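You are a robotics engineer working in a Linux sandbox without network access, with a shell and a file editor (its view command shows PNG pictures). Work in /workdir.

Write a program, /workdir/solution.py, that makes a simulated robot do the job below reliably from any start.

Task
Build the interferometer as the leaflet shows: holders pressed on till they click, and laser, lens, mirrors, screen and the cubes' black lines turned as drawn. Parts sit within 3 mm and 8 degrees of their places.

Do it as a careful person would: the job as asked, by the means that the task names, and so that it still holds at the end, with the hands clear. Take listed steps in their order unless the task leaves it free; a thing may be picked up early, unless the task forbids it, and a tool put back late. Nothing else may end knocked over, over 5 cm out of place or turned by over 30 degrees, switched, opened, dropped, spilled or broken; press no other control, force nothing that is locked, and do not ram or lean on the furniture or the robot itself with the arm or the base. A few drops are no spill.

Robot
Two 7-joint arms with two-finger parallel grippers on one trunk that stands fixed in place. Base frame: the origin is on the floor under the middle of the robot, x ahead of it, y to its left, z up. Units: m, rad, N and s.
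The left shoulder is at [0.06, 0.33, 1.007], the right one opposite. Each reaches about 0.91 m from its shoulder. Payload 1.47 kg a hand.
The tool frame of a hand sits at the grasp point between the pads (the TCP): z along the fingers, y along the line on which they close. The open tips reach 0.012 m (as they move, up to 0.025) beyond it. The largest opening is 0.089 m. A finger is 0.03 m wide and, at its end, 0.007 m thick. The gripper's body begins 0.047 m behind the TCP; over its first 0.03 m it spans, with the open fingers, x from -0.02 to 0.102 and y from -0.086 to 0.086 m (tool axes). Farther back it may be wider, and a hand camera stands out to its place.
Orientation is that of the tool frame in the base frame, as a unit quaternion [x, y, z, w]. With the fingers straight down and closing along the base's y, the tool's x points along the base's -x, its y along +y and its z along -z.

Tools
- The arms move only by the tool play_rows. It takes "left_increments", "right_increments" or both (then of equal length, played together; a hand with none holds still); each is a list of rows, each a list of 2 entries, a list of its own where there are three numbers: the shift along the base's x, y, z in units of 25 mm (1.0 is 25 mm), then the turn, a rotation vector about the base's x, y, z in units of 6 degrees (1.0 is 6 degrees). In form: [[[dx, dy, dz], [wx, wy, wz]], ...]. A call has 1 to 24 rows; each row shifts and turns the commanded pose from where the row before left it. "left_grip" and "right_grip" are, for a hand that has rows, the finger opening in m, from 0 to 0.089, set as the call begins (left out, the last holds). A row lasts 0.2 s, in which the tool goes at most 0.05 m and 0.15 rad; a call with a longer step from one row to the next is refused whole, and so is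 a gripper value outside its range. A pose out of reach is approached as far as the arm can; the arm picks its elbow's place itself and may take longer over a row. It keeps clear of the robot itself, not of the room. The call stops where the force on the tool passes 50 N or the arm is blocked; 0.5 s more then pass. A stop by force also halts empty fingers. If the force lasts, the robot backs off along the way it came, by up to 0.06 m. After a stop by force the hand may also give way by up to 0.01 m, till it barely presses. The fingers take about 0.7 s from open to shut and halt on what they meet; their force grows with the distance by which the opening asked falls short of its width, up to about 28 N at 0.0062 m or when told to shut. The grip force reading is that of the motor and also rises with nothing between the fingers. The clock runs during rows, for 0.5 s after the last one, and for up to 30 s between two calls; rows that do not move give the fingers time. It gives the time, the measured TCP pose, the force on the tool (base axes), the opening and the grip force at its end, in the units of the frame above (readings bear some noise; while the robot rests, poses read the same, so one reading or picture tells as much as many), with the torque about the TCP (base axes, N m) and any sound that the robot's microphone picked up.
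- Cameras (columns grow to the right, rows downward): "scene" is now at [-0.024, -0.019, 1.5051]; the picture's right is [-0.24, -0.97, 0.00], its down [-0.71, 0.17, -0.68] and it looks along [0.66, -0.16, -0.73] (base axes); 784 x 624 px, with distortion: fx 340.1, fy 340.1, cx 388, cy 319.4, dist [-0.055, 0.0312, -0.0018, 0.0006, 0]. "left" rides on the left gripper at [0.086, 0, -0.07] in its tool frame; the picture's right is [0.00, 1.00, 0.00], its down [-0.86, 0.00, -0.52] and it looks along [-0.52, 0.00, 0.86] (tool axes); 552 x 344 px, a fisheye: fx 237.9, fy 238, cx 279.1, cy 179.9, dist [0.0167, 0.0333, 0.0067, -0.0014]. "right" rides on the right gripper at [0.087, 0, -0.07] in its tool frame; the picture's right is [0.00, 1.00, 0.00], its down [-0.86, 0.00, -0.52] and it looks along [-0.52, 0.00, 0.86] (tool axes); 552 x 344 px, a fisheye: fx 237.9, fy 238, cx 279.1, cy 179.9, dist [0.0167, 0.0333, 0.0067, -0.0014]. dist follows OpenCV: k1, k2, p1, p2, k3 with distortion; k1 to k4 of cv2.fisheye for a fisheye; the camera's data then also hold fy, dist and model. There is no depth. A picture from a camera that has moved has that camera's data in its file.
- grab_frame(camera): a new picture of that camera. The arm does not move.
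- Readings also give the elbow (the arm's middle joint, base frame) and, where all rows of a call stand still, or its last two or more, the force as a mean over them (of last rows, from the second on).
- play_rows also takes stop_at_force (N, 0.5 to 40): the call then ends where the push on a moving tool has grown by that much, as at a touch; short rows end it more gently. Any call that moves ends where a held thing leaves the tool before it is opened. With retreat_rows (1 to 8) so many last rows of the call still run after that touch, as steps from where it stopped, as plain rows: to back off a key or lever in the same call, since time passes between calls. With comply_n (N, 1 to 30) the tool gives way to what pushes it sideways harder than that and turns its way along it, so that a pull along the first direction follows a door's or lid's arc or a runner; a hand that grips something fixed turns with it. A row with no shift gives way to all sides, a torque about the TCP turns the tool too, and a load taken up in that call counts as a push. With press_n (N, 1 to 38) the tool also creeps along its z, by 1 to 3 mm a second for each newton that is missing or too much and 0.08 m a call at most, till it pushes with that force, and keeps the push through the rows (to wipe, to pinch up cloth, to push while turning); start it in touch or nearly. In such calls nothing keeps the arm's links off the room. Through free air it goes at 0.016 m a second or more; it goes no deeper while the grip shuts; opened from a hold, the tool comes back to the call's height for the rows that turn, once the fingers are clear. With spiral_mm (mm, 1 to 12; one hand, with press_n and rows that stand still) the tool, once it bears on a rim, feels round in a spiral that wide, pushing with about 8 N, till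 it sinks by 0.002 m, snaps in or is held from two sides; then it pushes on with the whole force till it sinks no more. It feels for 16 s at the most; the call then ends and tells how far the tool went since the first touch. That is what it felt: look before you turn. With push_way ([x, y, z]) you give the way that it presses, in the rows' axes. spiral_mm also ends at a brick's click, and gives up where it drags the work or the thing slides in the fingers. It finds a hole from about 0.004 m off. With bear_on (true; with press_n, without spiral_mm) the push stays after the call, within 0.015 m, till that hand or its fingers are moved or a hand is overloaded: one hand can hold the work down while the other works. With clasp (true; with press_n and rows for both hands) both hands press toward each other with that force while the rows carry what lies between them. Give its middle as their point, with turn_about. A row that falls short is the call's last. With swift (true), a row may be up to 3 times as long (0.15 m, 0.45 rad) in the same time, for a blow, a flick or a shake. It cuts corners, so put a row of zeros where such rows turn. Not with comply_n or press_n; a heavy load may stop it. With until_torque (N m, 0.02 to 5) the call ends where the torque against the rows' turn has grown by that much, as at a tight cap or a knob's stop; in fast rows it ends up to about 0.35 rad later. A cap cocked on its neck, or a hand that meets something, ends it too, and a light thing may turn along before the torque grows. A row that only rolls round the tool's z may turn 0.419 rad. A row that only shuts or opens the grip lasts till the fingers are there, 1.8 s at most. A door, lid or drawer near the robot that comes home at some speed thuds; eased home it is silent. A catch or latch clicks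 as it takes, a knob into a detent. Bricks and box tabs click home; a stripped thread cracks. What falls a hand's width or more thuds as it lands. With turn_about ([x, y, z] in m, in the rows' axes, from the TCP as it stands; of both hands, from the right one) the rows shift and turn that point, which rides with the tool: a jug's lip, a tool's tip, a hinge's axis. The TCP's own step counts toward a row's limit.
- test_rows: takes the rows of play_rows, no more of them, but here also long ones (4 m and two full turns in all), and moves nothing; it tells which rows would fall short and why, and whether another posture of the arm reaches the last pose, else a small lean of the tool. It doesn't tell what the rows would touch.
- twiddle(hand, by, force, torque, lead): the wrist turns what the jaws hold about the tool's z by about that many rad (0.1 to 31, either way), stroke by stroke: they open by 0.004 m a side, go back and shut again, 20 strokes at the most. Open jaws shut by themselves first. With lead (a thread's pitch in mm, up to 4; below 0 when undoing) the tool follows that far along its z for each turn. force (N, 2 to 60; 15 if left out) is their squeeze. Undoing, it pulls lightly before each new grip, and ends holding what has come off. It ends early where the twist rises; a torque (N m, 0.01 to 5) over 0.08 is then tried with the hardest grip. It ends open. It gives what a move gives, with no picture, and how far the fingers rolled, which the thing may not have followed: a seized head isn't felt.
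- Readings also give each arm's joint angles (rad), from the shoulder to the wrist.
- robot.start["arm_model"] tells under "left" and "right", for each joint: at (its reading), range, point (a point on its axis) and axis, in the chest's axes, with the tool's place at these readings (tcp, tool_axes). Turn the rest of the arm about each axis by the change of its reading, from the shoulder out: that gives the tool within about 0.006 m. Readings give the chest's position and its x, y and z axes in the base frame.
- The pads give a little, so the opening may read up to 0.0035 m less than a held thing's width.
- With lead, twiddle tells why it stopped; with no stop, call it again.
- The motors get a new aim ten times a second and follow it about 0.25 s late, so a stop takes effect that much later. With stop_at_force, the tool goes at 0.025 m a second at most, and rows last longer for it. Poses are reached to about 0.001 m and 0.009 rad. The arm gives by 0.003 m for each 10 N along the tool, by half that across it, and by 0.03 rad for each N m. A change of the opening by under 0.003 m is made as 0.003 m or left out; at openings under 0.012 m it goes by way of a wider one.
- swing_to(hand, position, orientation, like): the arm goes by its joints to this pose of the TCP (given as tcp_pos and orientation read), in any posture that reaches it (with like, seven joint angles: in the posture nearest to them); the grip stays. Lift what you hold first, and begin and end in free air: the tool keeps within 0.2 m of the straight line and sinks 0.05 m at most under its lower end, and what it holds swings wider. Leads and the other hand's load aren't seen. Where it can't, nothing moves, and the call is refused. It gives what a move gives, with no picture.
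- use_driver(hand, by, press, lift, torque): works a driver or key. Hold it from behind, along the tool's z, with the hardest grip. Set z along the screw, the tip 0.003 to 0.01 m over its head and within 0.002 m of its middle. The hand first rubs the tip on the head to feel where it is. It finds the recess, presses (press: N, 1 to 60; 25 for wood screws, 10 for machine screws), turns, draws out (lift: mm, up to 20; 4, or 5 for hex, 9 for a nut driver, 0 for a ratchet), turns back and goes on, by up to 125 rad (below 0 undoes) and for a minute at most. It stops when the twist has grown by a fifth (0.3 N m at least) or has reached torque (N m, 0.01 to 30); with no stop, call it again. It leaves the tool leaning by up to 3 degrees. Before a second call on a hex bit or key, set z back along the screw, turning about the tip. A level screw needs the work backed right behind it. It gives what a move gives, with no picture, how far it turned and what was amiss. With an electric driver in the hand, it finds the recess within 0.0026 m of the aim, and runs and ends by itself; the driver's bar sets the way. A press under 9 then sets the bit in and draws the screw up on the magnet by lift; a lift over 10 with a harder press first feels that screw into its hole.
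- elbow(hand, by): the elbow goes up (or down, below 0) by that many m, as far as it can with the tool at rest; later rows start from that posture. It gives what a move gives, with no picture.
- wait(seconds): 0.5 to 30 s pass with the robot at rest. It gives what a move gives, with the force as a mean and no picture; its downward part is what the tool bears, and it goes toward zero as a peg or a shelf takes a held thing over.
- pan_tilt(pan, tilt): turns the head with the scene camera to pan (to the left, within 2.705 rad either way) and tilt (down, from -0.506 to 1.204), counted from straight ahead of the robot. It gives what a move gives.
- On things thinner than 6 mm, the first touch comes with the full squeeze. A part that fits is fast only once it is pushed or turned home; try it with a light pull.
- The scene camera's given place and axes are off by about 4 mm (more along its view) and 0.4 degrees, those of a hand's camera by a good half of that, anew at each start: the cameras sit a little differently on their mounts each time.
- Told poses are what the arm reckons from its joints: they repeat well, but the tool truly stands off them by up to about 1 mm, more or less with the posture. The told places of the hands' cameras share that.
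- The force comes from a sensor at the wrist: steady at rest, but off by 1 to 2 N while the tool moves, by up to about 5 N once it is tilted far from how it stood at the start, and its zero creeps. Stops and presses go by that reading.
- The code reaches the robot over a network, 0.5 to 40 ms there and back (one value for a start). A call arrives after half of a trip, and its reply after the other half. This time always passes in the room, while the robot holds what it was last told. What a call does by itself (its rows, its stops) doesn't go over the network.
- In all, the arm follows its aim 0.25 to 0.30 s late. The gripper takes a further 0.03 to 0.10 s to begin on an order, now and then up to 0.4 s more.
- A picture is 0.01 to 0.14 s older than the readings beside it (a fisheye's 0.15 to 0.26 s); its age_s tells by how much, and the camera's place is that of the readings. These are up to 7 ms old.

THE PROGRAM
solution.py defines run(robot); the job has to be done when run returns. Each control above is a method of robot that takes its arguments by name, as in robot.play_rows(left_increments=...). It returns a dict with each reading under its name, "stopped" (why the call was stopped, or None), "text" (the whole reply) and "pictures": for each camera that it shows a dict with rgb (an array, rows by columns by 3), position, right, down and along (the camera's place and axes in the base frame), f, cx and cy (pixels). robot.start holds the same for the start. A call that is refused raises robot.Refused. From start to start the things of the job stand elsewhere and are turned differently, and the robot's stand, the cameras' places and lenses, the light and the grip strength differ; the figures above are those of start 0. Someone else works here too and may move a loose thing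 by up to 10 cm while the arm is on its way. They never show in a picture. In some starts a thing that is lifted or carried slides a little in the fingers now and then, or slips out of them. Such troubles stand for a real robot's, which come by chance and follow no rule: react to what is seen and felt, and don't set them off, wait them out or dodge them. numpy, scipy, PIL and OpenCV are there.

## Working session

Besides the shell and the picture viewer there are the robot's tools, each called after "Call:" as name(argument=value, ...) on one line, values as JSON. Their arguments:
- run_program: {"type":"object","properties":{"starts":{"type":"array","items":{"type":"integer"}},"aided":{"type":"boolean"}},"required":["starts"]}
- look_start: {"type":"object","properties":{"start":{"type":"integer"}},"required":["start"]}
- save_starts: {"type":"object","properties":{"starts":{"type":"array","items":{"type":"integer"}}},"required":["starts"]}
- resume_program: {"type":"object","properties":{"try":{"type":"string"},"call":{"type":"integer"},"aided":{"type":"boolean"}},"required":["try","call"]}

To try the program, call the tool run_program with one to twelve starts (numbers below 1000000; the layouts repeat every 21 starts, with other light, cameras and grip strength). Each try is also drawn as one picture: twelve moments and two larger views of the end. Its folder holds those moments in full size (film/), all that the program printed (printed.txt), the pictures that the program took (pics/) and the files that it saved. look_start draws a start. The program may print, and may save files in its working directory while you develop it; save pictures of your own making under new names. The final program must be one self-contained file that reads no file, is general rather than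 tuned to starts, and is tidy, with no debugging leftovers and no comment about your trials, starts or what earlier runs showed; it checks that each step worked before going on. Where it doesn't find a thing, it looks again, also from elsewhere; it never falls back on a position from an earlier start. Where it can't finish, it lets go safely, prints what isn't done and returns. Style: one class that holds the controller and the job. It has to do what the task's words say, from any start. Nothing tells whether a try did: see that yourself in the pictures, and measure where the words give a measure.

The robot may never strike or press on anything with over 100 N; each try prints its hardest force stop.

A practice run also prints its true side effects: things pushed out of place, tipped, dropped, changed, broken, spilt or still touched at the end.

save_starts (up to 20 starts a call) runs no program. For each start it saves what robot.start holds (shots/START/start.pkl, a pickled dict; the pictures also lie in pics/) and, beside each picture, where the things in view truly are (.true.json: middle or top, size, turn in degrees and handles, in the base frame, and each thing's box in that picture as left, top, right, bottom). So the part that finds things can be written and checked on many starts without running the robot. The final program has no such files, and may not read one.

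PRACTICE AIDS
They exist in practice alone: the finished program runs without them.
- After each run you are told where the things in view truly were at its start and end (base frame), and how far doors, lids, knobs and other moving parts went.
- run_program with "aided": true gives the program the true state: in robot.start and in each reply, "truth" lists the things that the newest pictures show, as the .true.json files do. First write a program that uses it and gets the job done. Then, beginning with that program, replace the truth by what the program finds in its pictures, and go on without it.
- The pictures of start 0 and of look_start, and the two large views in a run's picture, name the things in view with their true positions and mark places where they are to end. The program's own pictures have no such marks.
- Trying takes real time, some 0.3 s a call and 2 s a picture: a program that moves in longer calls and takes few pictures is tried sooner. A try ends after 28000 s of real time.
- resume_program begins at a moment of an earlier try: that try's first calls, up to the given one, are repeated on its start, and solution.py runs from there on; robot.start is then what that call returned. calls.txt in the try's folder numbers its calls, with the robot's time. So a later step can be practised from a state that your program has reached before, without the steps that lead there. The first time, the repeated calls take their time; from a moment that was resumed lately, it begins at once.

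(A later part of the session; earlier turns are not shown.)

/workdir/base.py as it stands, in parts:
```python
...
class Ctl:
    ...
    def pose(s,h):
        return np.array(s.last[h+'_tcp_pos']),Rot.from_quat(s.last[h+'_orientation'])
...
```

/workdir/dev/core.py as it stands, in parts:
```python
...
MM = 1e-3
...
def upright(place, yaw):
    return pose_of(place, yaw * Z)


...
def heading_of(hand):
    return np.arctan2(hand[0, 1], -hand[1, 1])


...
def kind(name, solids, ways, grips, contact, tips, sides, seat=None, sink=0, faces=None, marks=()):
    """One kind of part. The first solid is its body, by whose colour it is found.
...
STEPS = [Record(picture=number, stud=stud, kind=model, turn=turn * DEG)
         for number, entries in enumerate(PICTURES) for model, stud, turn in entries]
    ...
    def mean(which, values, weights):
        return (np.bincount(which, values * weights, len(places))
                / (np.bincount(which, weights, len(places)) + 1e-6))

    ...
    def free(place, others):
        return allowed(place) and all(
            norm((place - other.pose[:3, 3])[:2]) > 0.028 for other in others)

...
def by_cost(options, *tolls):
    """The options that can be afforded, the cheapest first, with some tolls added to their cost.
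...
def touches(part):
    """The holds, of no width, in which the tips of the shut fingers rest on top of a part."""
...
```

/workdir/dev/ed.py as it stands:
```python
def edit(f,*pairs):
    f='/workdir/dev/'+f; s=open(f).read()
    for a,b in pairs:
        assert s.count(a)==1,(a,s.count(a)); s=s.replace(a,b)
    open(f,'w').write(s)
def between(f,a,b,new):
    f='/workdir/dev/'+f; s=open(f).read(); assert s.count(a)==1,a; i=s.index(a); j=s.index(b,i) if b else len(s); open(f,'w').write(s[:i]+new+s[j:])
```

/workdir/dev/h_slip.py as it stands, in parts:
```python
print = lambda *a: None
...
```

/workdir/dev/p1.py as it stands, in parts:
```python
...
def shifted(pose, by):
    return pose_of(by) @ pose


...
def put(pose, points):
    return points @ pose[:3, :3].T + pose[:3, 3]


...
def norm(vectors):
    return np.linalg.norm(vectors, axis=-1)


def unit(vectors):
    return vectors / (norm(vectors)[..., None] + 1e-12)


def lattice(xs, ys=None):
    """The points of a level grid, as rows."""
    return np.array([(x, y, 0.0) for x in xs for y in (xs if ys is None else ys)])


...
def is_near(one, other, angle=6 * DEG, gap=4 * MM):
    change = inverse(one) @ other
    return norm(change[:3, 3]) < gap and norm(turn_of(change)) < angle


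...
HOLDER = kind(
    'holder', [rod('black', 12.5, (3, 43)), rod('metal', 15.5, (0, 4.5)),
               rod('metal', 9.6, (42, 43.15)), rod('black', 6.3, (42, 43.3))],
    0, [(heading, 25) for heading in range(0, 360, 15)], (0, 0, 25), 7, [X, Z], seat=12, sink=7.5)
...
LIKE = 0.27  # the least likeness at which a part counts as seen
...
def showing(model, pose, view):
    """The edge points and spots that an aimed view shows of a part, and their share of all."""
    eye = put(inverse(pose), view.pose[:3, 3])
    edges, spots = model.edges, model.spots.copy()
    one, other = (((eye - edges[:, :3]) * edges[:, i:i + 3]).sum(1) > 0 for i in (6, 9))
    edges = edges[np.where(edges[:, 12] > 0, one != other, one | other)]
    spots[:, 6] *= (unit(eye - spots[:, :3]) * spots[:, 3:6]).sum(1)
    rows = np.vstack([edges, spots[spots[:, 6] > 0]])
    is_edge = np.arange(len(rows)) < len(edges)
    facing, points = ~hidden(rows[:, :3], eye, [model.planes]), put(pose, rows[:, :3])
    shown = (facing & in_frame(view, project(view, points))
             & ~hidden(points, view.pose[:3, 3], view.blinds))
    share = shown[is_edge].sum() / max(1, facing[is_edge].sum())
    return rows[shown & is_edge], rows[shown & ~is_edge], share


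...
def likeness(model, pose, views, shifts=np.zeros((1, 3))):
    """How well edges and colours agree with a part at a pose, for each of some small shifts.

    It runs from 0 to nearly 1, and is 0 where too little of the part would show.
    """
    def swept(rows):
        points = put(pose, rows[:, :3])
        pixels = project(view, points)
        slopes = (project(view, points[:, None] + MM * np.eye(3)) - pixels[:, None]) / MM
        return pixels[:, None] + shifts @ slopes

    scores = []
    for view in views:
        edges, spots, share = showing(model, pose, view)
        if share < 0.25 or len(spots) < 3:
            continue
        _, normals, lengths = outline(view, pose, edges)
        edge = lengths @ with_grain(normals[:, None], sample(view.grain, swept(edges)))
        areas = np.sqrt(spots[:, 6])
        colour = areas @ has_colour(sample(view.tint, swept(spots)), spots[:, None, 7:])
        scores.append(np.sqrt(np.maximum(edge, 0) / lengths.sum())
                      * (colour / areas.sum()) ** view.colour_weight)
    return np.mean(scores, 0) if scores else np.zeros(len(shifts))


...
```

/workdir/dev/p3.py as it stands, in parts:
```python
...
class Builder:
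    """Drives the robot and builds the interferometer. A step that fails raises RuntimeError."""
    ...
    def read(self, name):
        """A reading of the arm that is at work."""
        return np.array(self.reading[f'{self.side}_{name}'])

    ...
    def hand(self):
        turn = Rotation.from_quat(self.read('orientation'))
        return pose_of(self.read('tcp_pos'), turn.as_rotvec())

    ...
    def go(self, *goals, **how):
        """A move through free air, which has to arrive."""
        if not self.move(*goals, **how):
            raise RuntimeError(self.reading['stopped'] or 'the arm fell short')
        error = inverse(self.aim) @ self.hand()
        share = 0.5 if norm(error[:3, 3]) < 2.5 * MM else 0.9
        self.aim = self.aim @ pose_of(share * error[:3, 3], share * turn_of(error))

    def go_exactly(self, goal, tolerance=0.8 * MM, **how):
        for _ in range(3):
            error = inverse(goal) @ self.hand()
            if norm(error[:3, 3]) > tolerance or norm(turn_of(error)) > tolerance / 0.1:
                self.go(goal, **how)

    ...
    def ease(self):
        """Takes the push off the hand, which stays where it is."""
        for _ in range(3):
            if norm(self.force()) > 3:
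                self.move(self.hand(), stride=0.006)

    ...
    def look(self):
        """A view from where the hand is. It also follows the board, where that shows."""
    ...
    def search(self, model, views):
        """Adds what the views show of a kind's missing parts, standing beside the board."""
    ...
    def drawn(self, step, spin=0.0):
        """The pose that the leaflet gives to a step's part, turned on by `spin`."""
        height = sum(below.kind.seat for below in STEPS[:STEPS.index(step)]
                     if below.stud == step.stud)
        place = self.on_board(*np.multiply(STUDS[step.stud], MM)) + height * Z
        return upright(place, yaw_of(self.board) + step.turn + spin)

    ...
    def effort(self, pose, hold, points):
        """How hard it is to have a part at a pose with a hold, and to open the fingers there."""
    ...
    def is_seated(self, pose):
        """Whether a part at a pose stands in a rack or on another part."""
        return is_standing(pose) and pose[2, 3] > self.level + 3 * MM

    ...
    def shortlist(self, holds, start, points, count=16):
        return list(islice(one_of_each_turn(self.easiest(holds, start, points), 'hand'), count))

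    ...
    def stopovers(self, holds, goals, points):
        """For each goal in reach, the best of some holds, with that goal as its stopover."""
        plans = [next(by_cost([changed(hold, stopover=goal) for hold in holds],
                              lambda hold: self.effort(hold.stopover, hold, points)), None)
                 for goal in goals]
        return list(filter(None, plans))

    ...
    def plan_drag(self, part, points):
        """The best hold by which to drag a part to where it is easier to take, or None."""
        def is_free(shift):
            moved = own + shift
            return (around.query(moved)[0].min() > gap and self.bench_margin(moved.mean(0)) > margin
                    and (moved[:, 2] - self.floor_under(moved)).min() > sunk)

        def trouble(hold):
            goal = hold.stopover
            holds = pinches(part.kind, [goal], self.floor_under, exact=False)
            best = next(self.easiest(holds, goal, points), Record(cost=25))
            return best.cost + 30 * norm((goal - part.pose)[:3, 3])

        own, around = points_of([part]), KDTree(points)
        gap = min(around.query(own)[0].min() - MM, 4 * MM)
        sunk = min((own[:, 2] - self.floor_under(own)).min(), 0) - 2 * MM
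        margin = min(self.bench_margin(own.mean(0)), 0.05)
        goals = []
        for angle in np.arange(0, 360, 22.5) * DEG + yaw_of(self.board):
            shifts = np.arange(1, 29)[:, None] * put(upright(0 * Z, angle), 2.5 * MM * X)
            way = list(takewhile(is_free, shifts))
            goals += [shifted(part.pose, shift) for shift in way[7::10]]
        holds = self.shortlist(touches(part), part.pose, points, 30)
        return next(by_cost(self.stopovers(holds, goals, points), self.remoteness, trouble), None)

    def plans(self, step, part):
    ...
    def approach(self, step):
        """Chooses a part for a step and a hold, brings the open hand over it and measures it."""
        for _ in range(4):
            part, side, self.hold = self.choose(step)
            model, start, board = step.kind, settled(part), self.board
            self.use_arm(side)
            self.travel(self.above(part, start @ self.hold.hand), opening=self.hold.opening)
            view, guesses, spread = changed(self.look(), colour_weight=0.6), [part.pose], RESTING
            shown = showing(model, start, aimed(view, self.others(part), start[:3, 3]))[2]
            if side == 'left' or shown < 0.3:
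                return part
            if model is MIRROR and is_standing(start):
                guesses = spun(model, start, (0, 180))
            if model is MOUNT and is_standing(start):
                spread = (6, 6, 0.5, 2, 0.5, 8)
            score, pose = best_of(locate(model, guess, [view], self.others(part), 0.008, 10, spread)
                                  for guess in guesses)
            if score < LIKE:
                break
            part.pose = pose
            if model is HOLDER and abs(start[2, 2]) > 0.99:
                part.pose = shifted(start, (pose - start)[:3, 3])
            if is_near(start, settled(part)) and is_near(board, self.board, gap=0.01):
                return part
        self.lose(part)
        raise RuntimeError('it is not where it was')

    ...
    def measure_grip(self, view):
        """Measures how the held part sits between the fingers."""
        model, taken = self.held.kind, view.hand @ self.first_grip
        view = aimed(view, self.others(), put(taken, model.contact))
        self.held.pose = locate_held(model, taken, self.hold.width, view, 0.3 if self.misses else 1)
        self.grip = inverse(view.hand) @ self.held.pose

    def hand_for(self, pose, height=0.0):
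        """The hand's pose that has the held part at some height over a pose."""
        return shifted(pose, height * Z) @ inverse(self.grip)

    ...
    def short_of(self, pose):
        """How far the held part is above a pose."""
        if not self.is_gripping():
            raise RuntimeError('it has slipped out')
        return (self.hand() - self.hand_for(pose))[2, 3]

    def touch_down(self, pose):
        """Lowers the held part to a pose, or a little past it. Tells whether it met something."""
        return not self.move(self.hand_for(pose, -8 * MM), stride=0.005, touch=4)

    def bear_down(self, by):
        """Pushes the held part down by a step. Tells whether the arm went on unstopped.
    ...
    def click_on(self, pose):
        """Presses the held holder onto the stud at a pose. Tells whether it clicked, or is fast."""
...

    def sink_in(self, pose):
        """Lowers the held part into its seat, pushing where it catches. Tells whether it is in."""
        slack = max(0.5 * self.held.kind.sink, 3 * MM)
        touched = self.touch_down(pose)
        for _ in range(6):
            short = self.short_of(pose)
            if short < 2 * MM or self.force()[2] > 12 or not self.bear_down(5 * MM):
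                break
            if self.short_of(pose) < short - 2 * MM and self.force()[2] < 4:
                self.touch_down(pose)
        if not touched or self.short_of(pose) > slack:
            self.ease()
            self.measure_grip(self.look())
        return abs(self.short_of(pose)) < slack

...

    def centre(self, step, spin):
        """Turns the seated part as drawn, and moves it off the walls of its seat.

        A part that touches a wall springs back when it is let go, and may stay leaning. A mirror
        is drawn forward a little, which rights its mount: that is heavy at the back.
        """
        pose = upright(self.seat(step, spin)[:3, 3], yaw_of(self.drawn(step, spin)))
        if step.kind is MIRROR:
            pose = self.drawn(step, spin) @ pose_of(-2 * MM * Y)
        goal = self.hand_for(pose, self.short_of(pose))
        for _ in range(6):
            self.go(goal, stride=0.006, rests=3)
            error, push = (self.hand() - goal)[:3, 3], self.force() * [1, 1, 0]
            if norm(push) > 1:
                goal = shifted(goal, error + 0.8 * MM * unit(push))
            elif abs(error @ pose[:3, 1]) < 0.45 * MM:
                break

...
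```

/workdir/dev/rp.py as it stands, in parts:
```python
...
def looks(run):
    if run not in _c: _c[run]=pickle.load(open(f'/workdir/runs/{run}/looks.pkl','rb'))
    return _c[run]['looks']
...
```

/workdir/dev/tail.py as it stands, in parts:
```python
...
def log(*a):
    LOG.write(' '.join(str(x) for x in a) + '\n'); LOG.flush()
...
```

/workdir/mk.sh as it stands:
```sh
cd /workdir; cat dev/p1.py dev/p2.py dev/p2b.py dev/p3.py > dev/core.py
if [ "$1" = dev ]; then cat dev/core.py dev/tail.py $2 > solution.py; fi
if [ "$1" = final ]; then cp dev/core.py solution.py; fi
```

View /workdir/v/a.png

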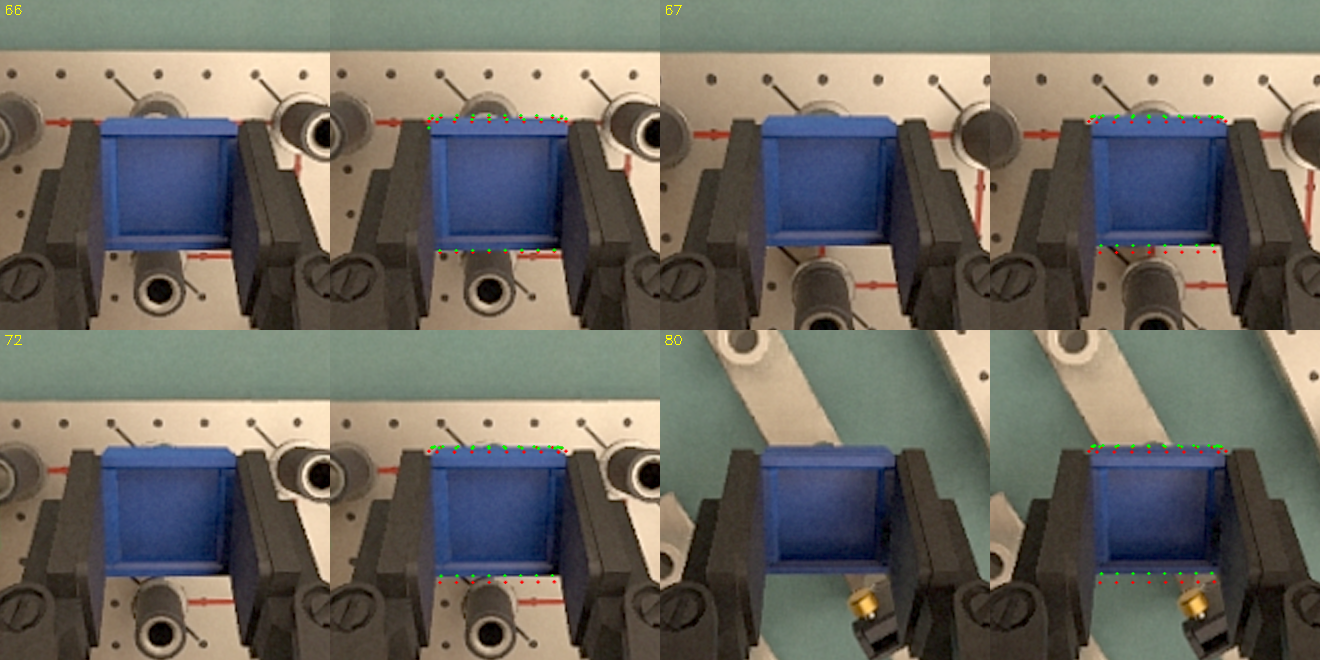

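```bash
cd /workdir/dev; cat > t83.py <<'EOF'
from rp import *
import re,os
def vec(l,k): return np.array(re.search(k+r' \[(.*?)\]',l)[1].split(),float)
for run in sorted(os.listdir('/workdir/runs')):
    if not('025'<=run[:3]) or not os.path.exists(f'/workdir/runs/{run}/looks.pkl'): continue
    ph='';out=[];free=None;n=0;prev=None;sd=False
    def flush():
        global out
        if any('c(' in o for o in out): print(run,step,' '.join(out))
        out=[]
    for l in open(f'/workdir/runs/{run}/log.txt'):
        if l.startswith('=='): flush(); step=l[3:].strip(); sd=False
        elif l.startswith('- '):
            if ph=='insert' and l[2:].strip() in('centre','release') and not sd and prev: out.append('IN(%.1f,%.1f)'%tuple(((prev[0]-first)@R)[:2]))
            ph=l[2:].strip(); sd|=ph=='set_down'; first=None
        m=re.match(r'  #\d+ look (\d+)',l)
        if m: n=int(m[1])
        if re.match(r'  #\d+ t',l):
            P=np.array(re.search(r'\[(.*?)\]',l)[1].split(),float);F=vec(l,' F');M=vec(l,' M')
            if ph=='carry': free=F,M
            if ph=='insert' and not sd and free:
                if first is None: first=P
                L=looks(run)[n]; R=upright(0*Z,heading_of(L['hand']))[:3,:3]
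                if prev and prev[1][2]>8 and (F-free[0])[2]<5 and 'holder' not in step:
                    st=next(s for s in STEPS if s.kind.name+'@'+s.stud==step); b=Builder.__new__(Builder); b.board=L['board']
                    seat=b.drawn(st)[:3,3]/MM+[0,0,st.kind.sink/MM]; p,f,mm=prev
                    t=mm*1000-np.cross(seat-p,f); c=np.array([-t[1],t[0],0])/f[2]
                    out.append('@(%.1f,%.1f)c(%.0f,%.0f)'%(*((p-first)@R)[:2],*(c@R)[:2]))
                prev=P,F-free[0],M-free[1]
            else: prev=None
EOF
python3 t83.py | cut -c1-230
```

```text
Traceback (most recent call last):
  File "/workdir/dev/t83.py", line 24, in <module>
    if prev and prev[1][2]>8 and (F-free[0])[2]<5 and 'holder' not in step:
                                                                      ^^^^
NameError: name 'step' is not defined
```

```bash
cd /workdir/dev; sed -i "s/ph='';out=\[\]/step='holder';ph='';out=[]/" t83.py; python3 t83.py | grep -v "@(0.[0-9],\S*c([^@]*IN" | cut -c1-260 | head -50
```

```text
030_start2117 kinematic mount@far mirror @(-1.3,1.4)c(8,4)
030_start2170 laser@laser @(-0.4,-0.8)c(-6,-12) @(1.9,-1.1)c(-6,-10) @(-3.5,-0.6)c(-17,0)
030_start2220 screen clip@screen @(-0.1,-0.8)c(10,2)
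030_start64 screen clip@screen @(0.3,0.0)c(4,3) @(2.5,0.4)c(8,2)
031_start64 screen clip@screen @(0.2,0.0)c(3,2) @(2.4,-0.4)c(4,-4) IN(-0.9,-0.1)
031_start68 screen clip@screen @(0.4,0.3)c(11,7) @(1.9,0.0)c(9,-3) IN(-1.8,0.1)
031_start72 mirror slide@near mirror @(-1.7,-0.2)c(-7,-2) IN(2.3,0.0)
031_start73 cube table@second cube @(-0.5,0.7)c(8,5) @(1.3,0.9)c(7,3) @(-3.2,0.9)c(-10,5) IN(-2.1,0.4)
035_start77 screen clip@screen @(-1.7,-0.3)c(11,1) @(0.0,-0.2)c(12,12) @(-3.9,0.1)c(-22,-1) IN(-4.6,-0.3)
035_start78 kinematic mount@far mirror @(-0.8,0.6)c(-10,10) IN(-0.5,1.6)
035_start78 mirror slide@near mirror @(0.4,0.3)c(2,2) @(3.3,0.3)c(2,5) IN(-2.0,-0.0)
035_start81 laser cradle@laser @(-0.5,-0.8)c(10,-2) @(1.5,-0.4)c(10,8) @(-2.2,-0.5)c(-17,4) IN(-2.5,-0.5)
035_start81 screen clip@screen @(-1.4,0.1)c(9,4) @(1.3,-0.4)c(4,3) @(-4.1,-0.3)c(-13,2) @(-0.3,2.2)c(5,11) @(-1.1,-2.6)c(10,-12)
035_start81 screen clip@screen @(-2.8,0.2)c(-27,-6) IN(-4.0,-0.1)
035_start81 cube table@second cube @(-1.3,1.4)c(13,-4) @(1.1,1.4)c(8,2) IN(-2.8,2.0)
035_start81 kinematic mount@far mirror @(-0.6,0.5)c(-2,4) IN(4.3,0.8)
035_start81 kinematic mount@far mirror @(0.7,0.4)c(5,3) @(2.0,-0.0)c(7,6) IN(-1.4,0.1)
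035_start81 kinematic mount@near mirror @(1.0,0.5)c(-1,-2) @(4.5,-0.1)c(18,4) @(-2.2,0.1)c(-3,1) IN(2.9,0.5)
035_start82 kinematic mount@near mirror @(-1.0,-0.0)c(9,-8) @(0.9,0.4)c(8,1) @(-3.1,0.4)c(9,2) @(-0.2,2.7)c(10,7) @(-0.7,-1.8)c(9,-10)
036_start85 screen clip@screen @(-1.1,0.1)c(-1,7) @(-0.4,-0.6)c(2,-1) IN(-3.1,-0.5)
036_start88 laser cradle@laser @(0.6,-0.1)c(-7,2) @(3.6,0.3)c(23,1) @(-0.8,-0.9)c(-7,-5) @(1.1,1.7)c(-8,7) @(0.3,-4.3)c(-1,-9)
036_start88 laser cradle@laser @(0.0,-0.1)c(-4,-6) @(3.4,0.1)c(21,0) @(-2.3,0.5)c(-4,9) @(0.1,1.7)c(-1,9) @(0.4,-2.3)c(-1,-4)
036_start88 cube table@second cube @(0.7,-0.5)c(2,-4) @(2.3,-0.6)c(4,-4) @(-3.4,-0.4)c(5,-5) @(-1.0,1.5)c(4,3) @(-0.9,-2.5)c(10,-5)
036_start88 cube table@second cube @(-0.6,-0.4)c(11,-4) @(2.4,-0.5)c(7,-6) @(-3.1,-0.0)c(6,-11) @(0.2,2.0)c(4,1) @(-0.6,-2.9)c(3,-9)
036_start88 cube table@second cube @(-2.1,-0.6)c(4,1) IN(-2.1,-2.5)
036_start92 cube table@second cube @(-0.6,-0.2)c(-3,14) @(2.1,0.0)c(-1,9) IN(-1.8,-0.9)
```

```bash
cd /workdir && cat > /tmp/e5.py <<'EOF'
import sys; sys.path.insert(0,'/workdir/dev')
from ed import *
edit('p1.py',
("    share = shown[is_edge].sum() / max(1, facing[is_edge].sum())\n","    share = shown[is_edge].sum() / max(1, facing[is_edge].sum()) * (shown[~is_edge].sum() > 2)\n"),
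("        if share < 0.25 or len(spots) < 3:\n","        if share < 0.25:\n"))
edit('p3.py',
("""        def trouble(hold):
            goal = hold.stopover
""","""        def sweep(hold):
            poses = np.linspace(part.pose, hold.stopover, 12)
            return np.mean([self.effort(pose, hold, points) for pose in poses])

        def trouble(hold):
            goal = hold.stopover
"""),
("""        holds = self.shortlist(touches(part), part.pose, points, 30)
        return next(by_cost(self.stopovers(holds, goals, points), self.remoteness, trouble), None)
""","""        plans = self.stopovers(self.shortlist(touches(part), part.pose, points, 30), goals, points)
        return next(by_cost(plans, self.remoteness, sweep, trouble), None)
"""),
("""            if score < LIKE:
                break
            part.pose = pose
""","""            if score < LIKE or self.is_seated(start) and not is_near(part.pose, pose, np.inf):
                break
            part.pose = pose
"""))
between('p3.py','    def sink_in(self, pose):','    def centre(self','''    def is_in(self, pose):
        return abs(self.short_of(pose)) < max(0.5 * self.held.kind.sink, 3 * MM)

    def sink_in(self, pose):
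        """Lowers the held part into its seat, pushing where it catches. Tells whether it is in."""
        touched = self.touch_down(pose)
        for _ in range(6):
            short = self.short_of(pose)
            if short < 2 * MM or self.force()[2] > 12 or not self.bear_down(5 * MM):
                break
            if self.short_of(pose) < short - 2 * MM and self.force()[2] < 4:
                self.touch_down(pose)
        return touched and self.is_in(pose)

    def ease_off(self, middle):
        """Eases off a rim. Tells by the torque where the held part bore on it, from its middle."""
        force, torque = self.read('force'), self.read('torque')
        self.ease()
        force, torque = force - self.read('force'), torque - self.read('torque')
        return np.cross(Z, torque - np.cross(middle - self.hand()[:3, 3], force)) / max(force[2], 8)

    def insert(self, pose):
        """Puts the held part in at a pose. Where it catches, it tries the side that feels free."""
        model, offsets = self.held.kind, lattice(np.arange(-8, 8.1, 0.5), range(-2, 3))
        doubts = np.abs(offsets) @ [0.4, 1, 0]
        offsets = put(upright(0 * Z, heading_of(self.aim)), offsets * MM)
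        self.go(self.hand_for(pose, model.sink + 0.004), stride=0.005, touch=5)
        for _ in range(7):
            offset = offsets[doubts.argmin()]
            goal = shifted(pose, offset)
            self.go_exactly(self.hand_for(goal, model.sink + 0.004), stride=0.01)
            if self.click_on(goal) if model is HOLDER else self.sink_in(goal):
                return
            catch = self.ease_off(put(pose, model.sink * Z))
            doubts += 4 * np.exp(-(norm(offsets - offset) / (1.2 * MM)) ** 2)
            if model is not HOLDER:
                doubts += np.clip(unit(offsets - offset) @ catch / (5 * MM), -1.5, 1.5)
                self.measure_grip(self.look())
                if self.is_in(goal):
                    return
        raise RuntimeError('it does not go home')

''')
EOF
python3 /tmp/e5.py && sh mk.sh && python3 dev/lint.py; python3 dev/brief.py -s 036_start86 036_start87 036_start91 036_start92 | grep -v inspect | cut -c1-200; python3 dev/brief.py 030_start{14,60,64,2117,2139,2170,2193,2216,2220,2222} 031_start{64,67,68,69,70,71,72,73,74,75,2220} 2>/dev/null | grep -o "^[a-z@]* A\.[0-9]*([^)]*)" | awk -F'[(,|]' '{if ($2*$2+$3*$3>9) print}'
```

```text
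unused globals []
unknown attrs set() unused set()
long lines []
#### 036_start86
 BOARD(-6,1,-0) SURVEY
beamspl@second A.75 L0 DROP !! dropped
beamspl@second any.74 found at [533 -160 752] up [-0.01 0.03 -1.00] fi.79(6.4,1.1,0.1|-3.5) fi.78 L30 S.47(-0.6,2.6,-0.7|-12.8) S.59(1.1,-2.5,-0.4|13.1) S.64 P[9.6:0T] C.69
beamspl@firstc A.83 L65 STOPOVER right w25 [611 -484 752] up [-1.0 0.0 0.0] DROP !! dropped
beamspl@firstc any.76 any.67 found at [543 -100 752] up [0.01 -1.00 -0.01] fi.62 L31 STOPOVER right w25 [580 -730 739] up [0.0 0.0 1.0] SET_DOWN
beamspl@firstc any.63 found at [580 -731 753] up [-0.00 0.00 1.00] fi.71 L0 S.75 P[9.2:0T] C.77
screen@screen A.62 L10 DROP !! dropped
screen@screen any.62 any.61 found at [694 -571 750] up [-0.01 -0.94 0.33] fi.77 L19 STOPOVER right w50 [602 -717 742] up [0.0 -1.0 0.0] !! the grip is not as wide as the part
screen@screen any.63 found at [694 -570 750] up [0.00 -0.96 0.30] fi.76 L17 STOPOVER right w50 [602 -717 742] up [0.0 -1.0 0.0] !! the grip is not as wide as the part
screen@screen any.64 found at [694 -569 750] up [0.00 -0.95 0.31] fi.68 L6 STOPOVER right w0 [658 -513 742] up [0.0 -0.9 0.3]
screen@screen any.63 found at [691 -562 749] up [-0.01 -0.96 0.28] fi.85 L17 STOPOVER right w50 [605 -730 742] up [0.0 -1.0 0.0] SET_DOWN
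screen@screen any.67 found at [580 -730 742] up [0.00 -1.00 -0.00] fi.89 L66 STOPOVER right w50 [707 -616 745] up [0.0 0.0 1.0] SET_DOWN P[1.2:0 13.6:0T]
screen@screen any.47 found at [706 -616 770] up [-0.02 -0.00 1.00] fi.63 L8 S.71 P[13.8:0T] C.75 C.70(0.7,2.2,-1.6|0.1) C.78(0.3,-2.7,0.1|0.2) C.51(1.2,2.8,0.0|-4.6) C.55(1.6,-0.9,0.1|0.2)
mirrors@farmir A.75 A.35 L0 DROP !! dropped
mirrors@farmir any.81 any.80 found at [653 -676 743] up [-0.02 1.00 -0.03] fi.71 fi.33 L0 S.60 P[12.5:0T] C.69(0.0,-0.8,-0.5|2.9) C.33(-0.0,0.2,0.3|3.1)
mirrors@nearmi A.91 L62 STOPOVER right w32 [600 -490 739] up [0.0 0.0 1.0] DROP !! dropped
mirrors@nearmi any.81 found at [654 -675 744] up [0.00 1.00 0.00] fi.85 L66 STOPOVER right w32 [580 -730 739] up [0.0 0.0 1.0] SET_DOWN
mirrors@nearmi any.78 found at [581 -729 758] up [0.00 -0.01 1.00] fi.81 fi.50(0.0,2.6,-0.2|14.8) L0 S.65 P[11.3:0T] C.68 C.37(-3.4,-0.8,0.6|1.1)
#563 t1219
#### 036_start87
 BOARD(-5,-0,-0) SURVEY
holder@nearmi A.00(-9.0,-7.5,-0.0|0.0) !! it is not where it was
holder@nearmi any.65 any.67 found at [776 -351 764] up [0.00 0.00 1.00] fi.75 L10 P[4.0:0T 5.1:7 6.4:14 7.8:22 15.1:19S]
beamspl@second A.77 L2 DROP !! dropped
beamspl@second any.67 found at [607 -81 754] up [0.02 1.00 0.04] fi.72 L0 S.75 P[9.0:0T] C.81
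beamspl@firstc A.55(-5.1,-0.1,-0.1|0.1) A.52(3.7,-0.2,-0.2|-0.2) L7 STOPOVER right w25 [691 -604 753] up [0.0 1.0 0.0] DROP !! dropped
beamspl@firstc any.58 any.69 found at [566 -126 754] up [1.00 0.00 0.00] fi.59 L6 STOPOVER right w25 [691 -604 753] up [1.0 0.0 0.0] SET_DOWN
beamspl@firstc any.69 found at [680 -612 754] up [1.00 0.00 -0.00] fi.71 L24 STOPOVER right w25 [680 -610 741] up [0.0 0.0 1.0] SET_DOWN
beamspl@firstc any.62 found at [680 -612 754] up [0.01 0.01 1.00] fi.80 L0 S.74 P[8.9:0T] C.81
laser@laser A.75 L3 DROP !! dropped
laser@laser any.59 found at [589 -242 750] up [-0.00 1.00 0.00] fi.70 L16 STOPOVER right w25 [666 -379 750] up [0.0 1.0 0.0] SET_DOWN
laser@laser any.63 found at [666 -393 751] up [0.01 1.00 -0.00] fi.68(-0.5,-1.2,-1.8|0.1) L24 STOPOVER right w60 [680 -610 741] up [0.0 0.0 1.0] SET_DOWN
laser@laser any.66 found at [677 -607 754] up [0.01 0.01 1.00] fi.78 L0 S.77 P[10.9:0T] C.72
screen@screen A.62 L20 DROP !! dropped
screen@screen any.46 any.61 found at [773 -601 766] up [0.00 -0.00 1.00] fi.73 L23 S.60 P[13.9:-0T] C.68 C.53 C.66(0.0,-3.7,0.4|0.0) C.51 C.49(2.4,-1.9,-0.0|-2.6)
mirrors@farmir A.70 A.40(3.8,-8.6,0.0|-0.1) L5 DROP !! dropped
mirrors@farmir any.71 any.76 found at [852 -479 746] up [0.00 -1.00 0.00] fi.70 fi.39(7.6,-9.5,0.0|0.3) L5 S.59 P[13.7:0T] C.65 C.33(-0.6,0.5,0.6|3.7)
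mirrors@nearmi A.85 L30 STOPOVER right w36 [689 -626 745] up [0.0 -1.0 0.0] DROP !! dropped
mirrors@nearmi any.78 found at [852 -481 746] up [-0.01 -1.00 0.00] fi.83 L30 STOPOVER right w36 [689 -626 745] up [0.0 -1.0 0.0] SET_DOWN
mirrors@nearmi any.69 found at [681 -611 746] up [-0.01 -1.00 -0.01] fi.90 L60 STOPOVER right w32 [580 -390 741] up [0.0 0.0 1.0] SET_DOWN
mirrors@nearmi any.74 found at [579 -390 759] up [0.00 0.00 1.00] fi.76(-0.0,0.9,-0.2|2.8) fi.46(0.1,2.3,-0.2|-13.6) L0 S.56 P[0.0:-1 12.3:-0T] C.68 C.41(-3.4,-0.4,-0.0|0.2)
#611 t1303
#### 036_start91
kinemat@nearmi A.60 L8 G(-0.8,-0.7|-1.8) S.72(-1.7,-0.2,2.0|-8.5) P[35.8:0T] C.58
laser@laser A.75 L23 DROP !! dropped
laser@laser any.64 any.65 found at [541 -254 749] up [-0.01 1.00 0.01] fi.69 L23 STOPOVER right w60 [540 -110 739] up [0.0 0.0 1.0] SET_DOWN
laser@laser any.68 found at [544 -107 752] up [0.02 0.00 1.00] fi.74 L0 S.82 P[10.6:1T] C.71
screen@screen A.44 L15 DROP !! dropped
screen@screen any.71 any.73 found at [806 -533 745] up [-0.01 0.99 0.13] fi.90 L23 STOPOVER right w50 [702 -637 742] up [0.0 1.0 0.0] SET_DOWN
screen@screen any.71 found at [681 -650 742] up [0.00 1.00 -0.00] fi.90 L66 STOPOVER right w50 [771 -525 744] up [0.0 0.0 1.0] SET_DOWN P[13.0:3T]
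screen@screen any.34 any.06 any.11 found at [771 -525 769] up [0.00 -0.00 1.00] fi.41 L15 S.69 P[13.7:3T] C.70 C.69(-0.4,2.6,0.7|-0.4) C.59 C.66(-0.6,5.6,0.5|-0.2) C.57(-0.4,-1.8,1.1|-0.1)
#455 t961
#### 036_start92
 BOARD(0,-6,-0) SURVEY
holder@firstc A.67 L0 !! stopped in row 7 (right hand): the held thing left the tool
holder@firstc any.65 found at [604 -533 762] up [-0.00 -0.00 1.00] fi.70 L0 !! stopped in row 4 (right hand): the held thing left the tool
holder@firstc any.63 found at [609 -528 762] up [0.00 0.00 1.00] fi.68 L0 P[6.3:0T 6.7:8 8.9:15 10.5:22 15.0:24S]
cubetab@firstc A.83 L0 G(-0.8,9.9|0.1) S.69 P[35.8:1T] C.80
kinemat@farmir A.54 L10 G(-1.0,0.1|-1.5) S.68(-0.0,0.7,1.7|-3.4) P[35.7:-0T] C.58
beamspl@second A.65 L2 DROP !! dropped
beamspl@second any.60 any.63 found at [565 -144 752] up [-1.00 -0.01 -0.01] fi.79 L3 S.54 P[9.3:0T] C.75(-2.3,-2.1,0.2|2.0)
beamspl@firstc A.54 L24 STOPOVER right w25 [620 -690 740] up [0.0 0.0 1.0] DROP !! dropped
beamspl@firstc any.58 any.66 found at [560 -176 752] up [-1.00 0.01 -0.00] fi.63 L24 STOPOVER right w25 [620 -690 740] up [0.0 0.0 1.0] SET_DOWN G(1.8,-0.3|-7.8)
beamspl@firstc any.56 found at [622 -689 752] up [0.00 -0.00 1.00] fi.65 L0 S.72 P[9.5:0T] C.80
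screen@screen A.40 L20 DROP !! dropped
screen@screen any.68 any.66 found at [754 -550 750] up [0.08 0.97 0.23] fi.80 L16 STOPOVER right w50 [645 -690 742] up [0.0 1.0 0.0] SET_DOWN
screen@screen any.72 found at [620 -690 742] up [0.00 1.00 0.01] fi.90 L65 STOPOVER right w50 [729 -582 745] up [0.0 0.0 1.0] SET_DOWN P[12.6:0T]
screen@screen any.37 found at [729 -583 770] up [0.00 -0.00 1.00] fi.43 L20 G(-1.1,2.1|-0.4) S.60 P[8.1:-1T 13.3:-1 16.4:-0T] C.61(0.4,0.4,-2.5|0.0) C.65(0.3,2.8,-1.5|0.2) C.55(0.4,0.4,1.8|-0.0) C.52(
#512 t1023
holder@nearmi A.00(-8.4,-8.8,0.0|-0.0)
kinemat@farmir A.61(0.4,-3.0,-0.2|1.5)
holder@screen A.00(-8.9,-8.8,-0.0|0.0)
screen@screen A.49(11.2,0.7,-0.0|-3.7)
laser@laser A.00(7.5,-8.3,-0.0|-10.0)
holder@second A.01(-7.1,1.2,0.0|-0.0)
holder@lens A.00(-7.8,-8.8,0.0|-0.0)
```

```bash
cd /workdir && ls && cat mk.sh && wc -l dev/p*.py dev/tail.py && ls runs | tail -20
```

```text
base.py
cal0.py
cal5.npy
crop.py
data
dev
dev_bak016
dev_bak020
dev_bak030
dims.py
leaf.py
mk.sh
mont.py
pics
runs
sharp.py
sheet.py
shots
solution.py
start0
survey.py
v
vis0.py
cd /workdir; cat dev/p1.py dev/p2.py dev/p2b.py dev/p3.py > dev/core.py
if [ "$1" = dev ]; then cat dev/core.py dev/tail.py $2 > solution.py; fi
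if [ "$1" = final ]; then cp dev/core.py solution.py; fi
   724 dev/p1.py
   283 dev/p2.py
   157 dev/p2b.py
   943 dev/p3.py
    68 dev/tail.py
  2175 total
031_start75
032_start2220
033_start70
034_start2220
035_start76
035_start77
035_start78
035_start79
035_start80
035_start81
035_start82
035_start84
036_start85
036_start86
036_start87
036_start88
036_start89
036_start90
036_start91
036_start92
```

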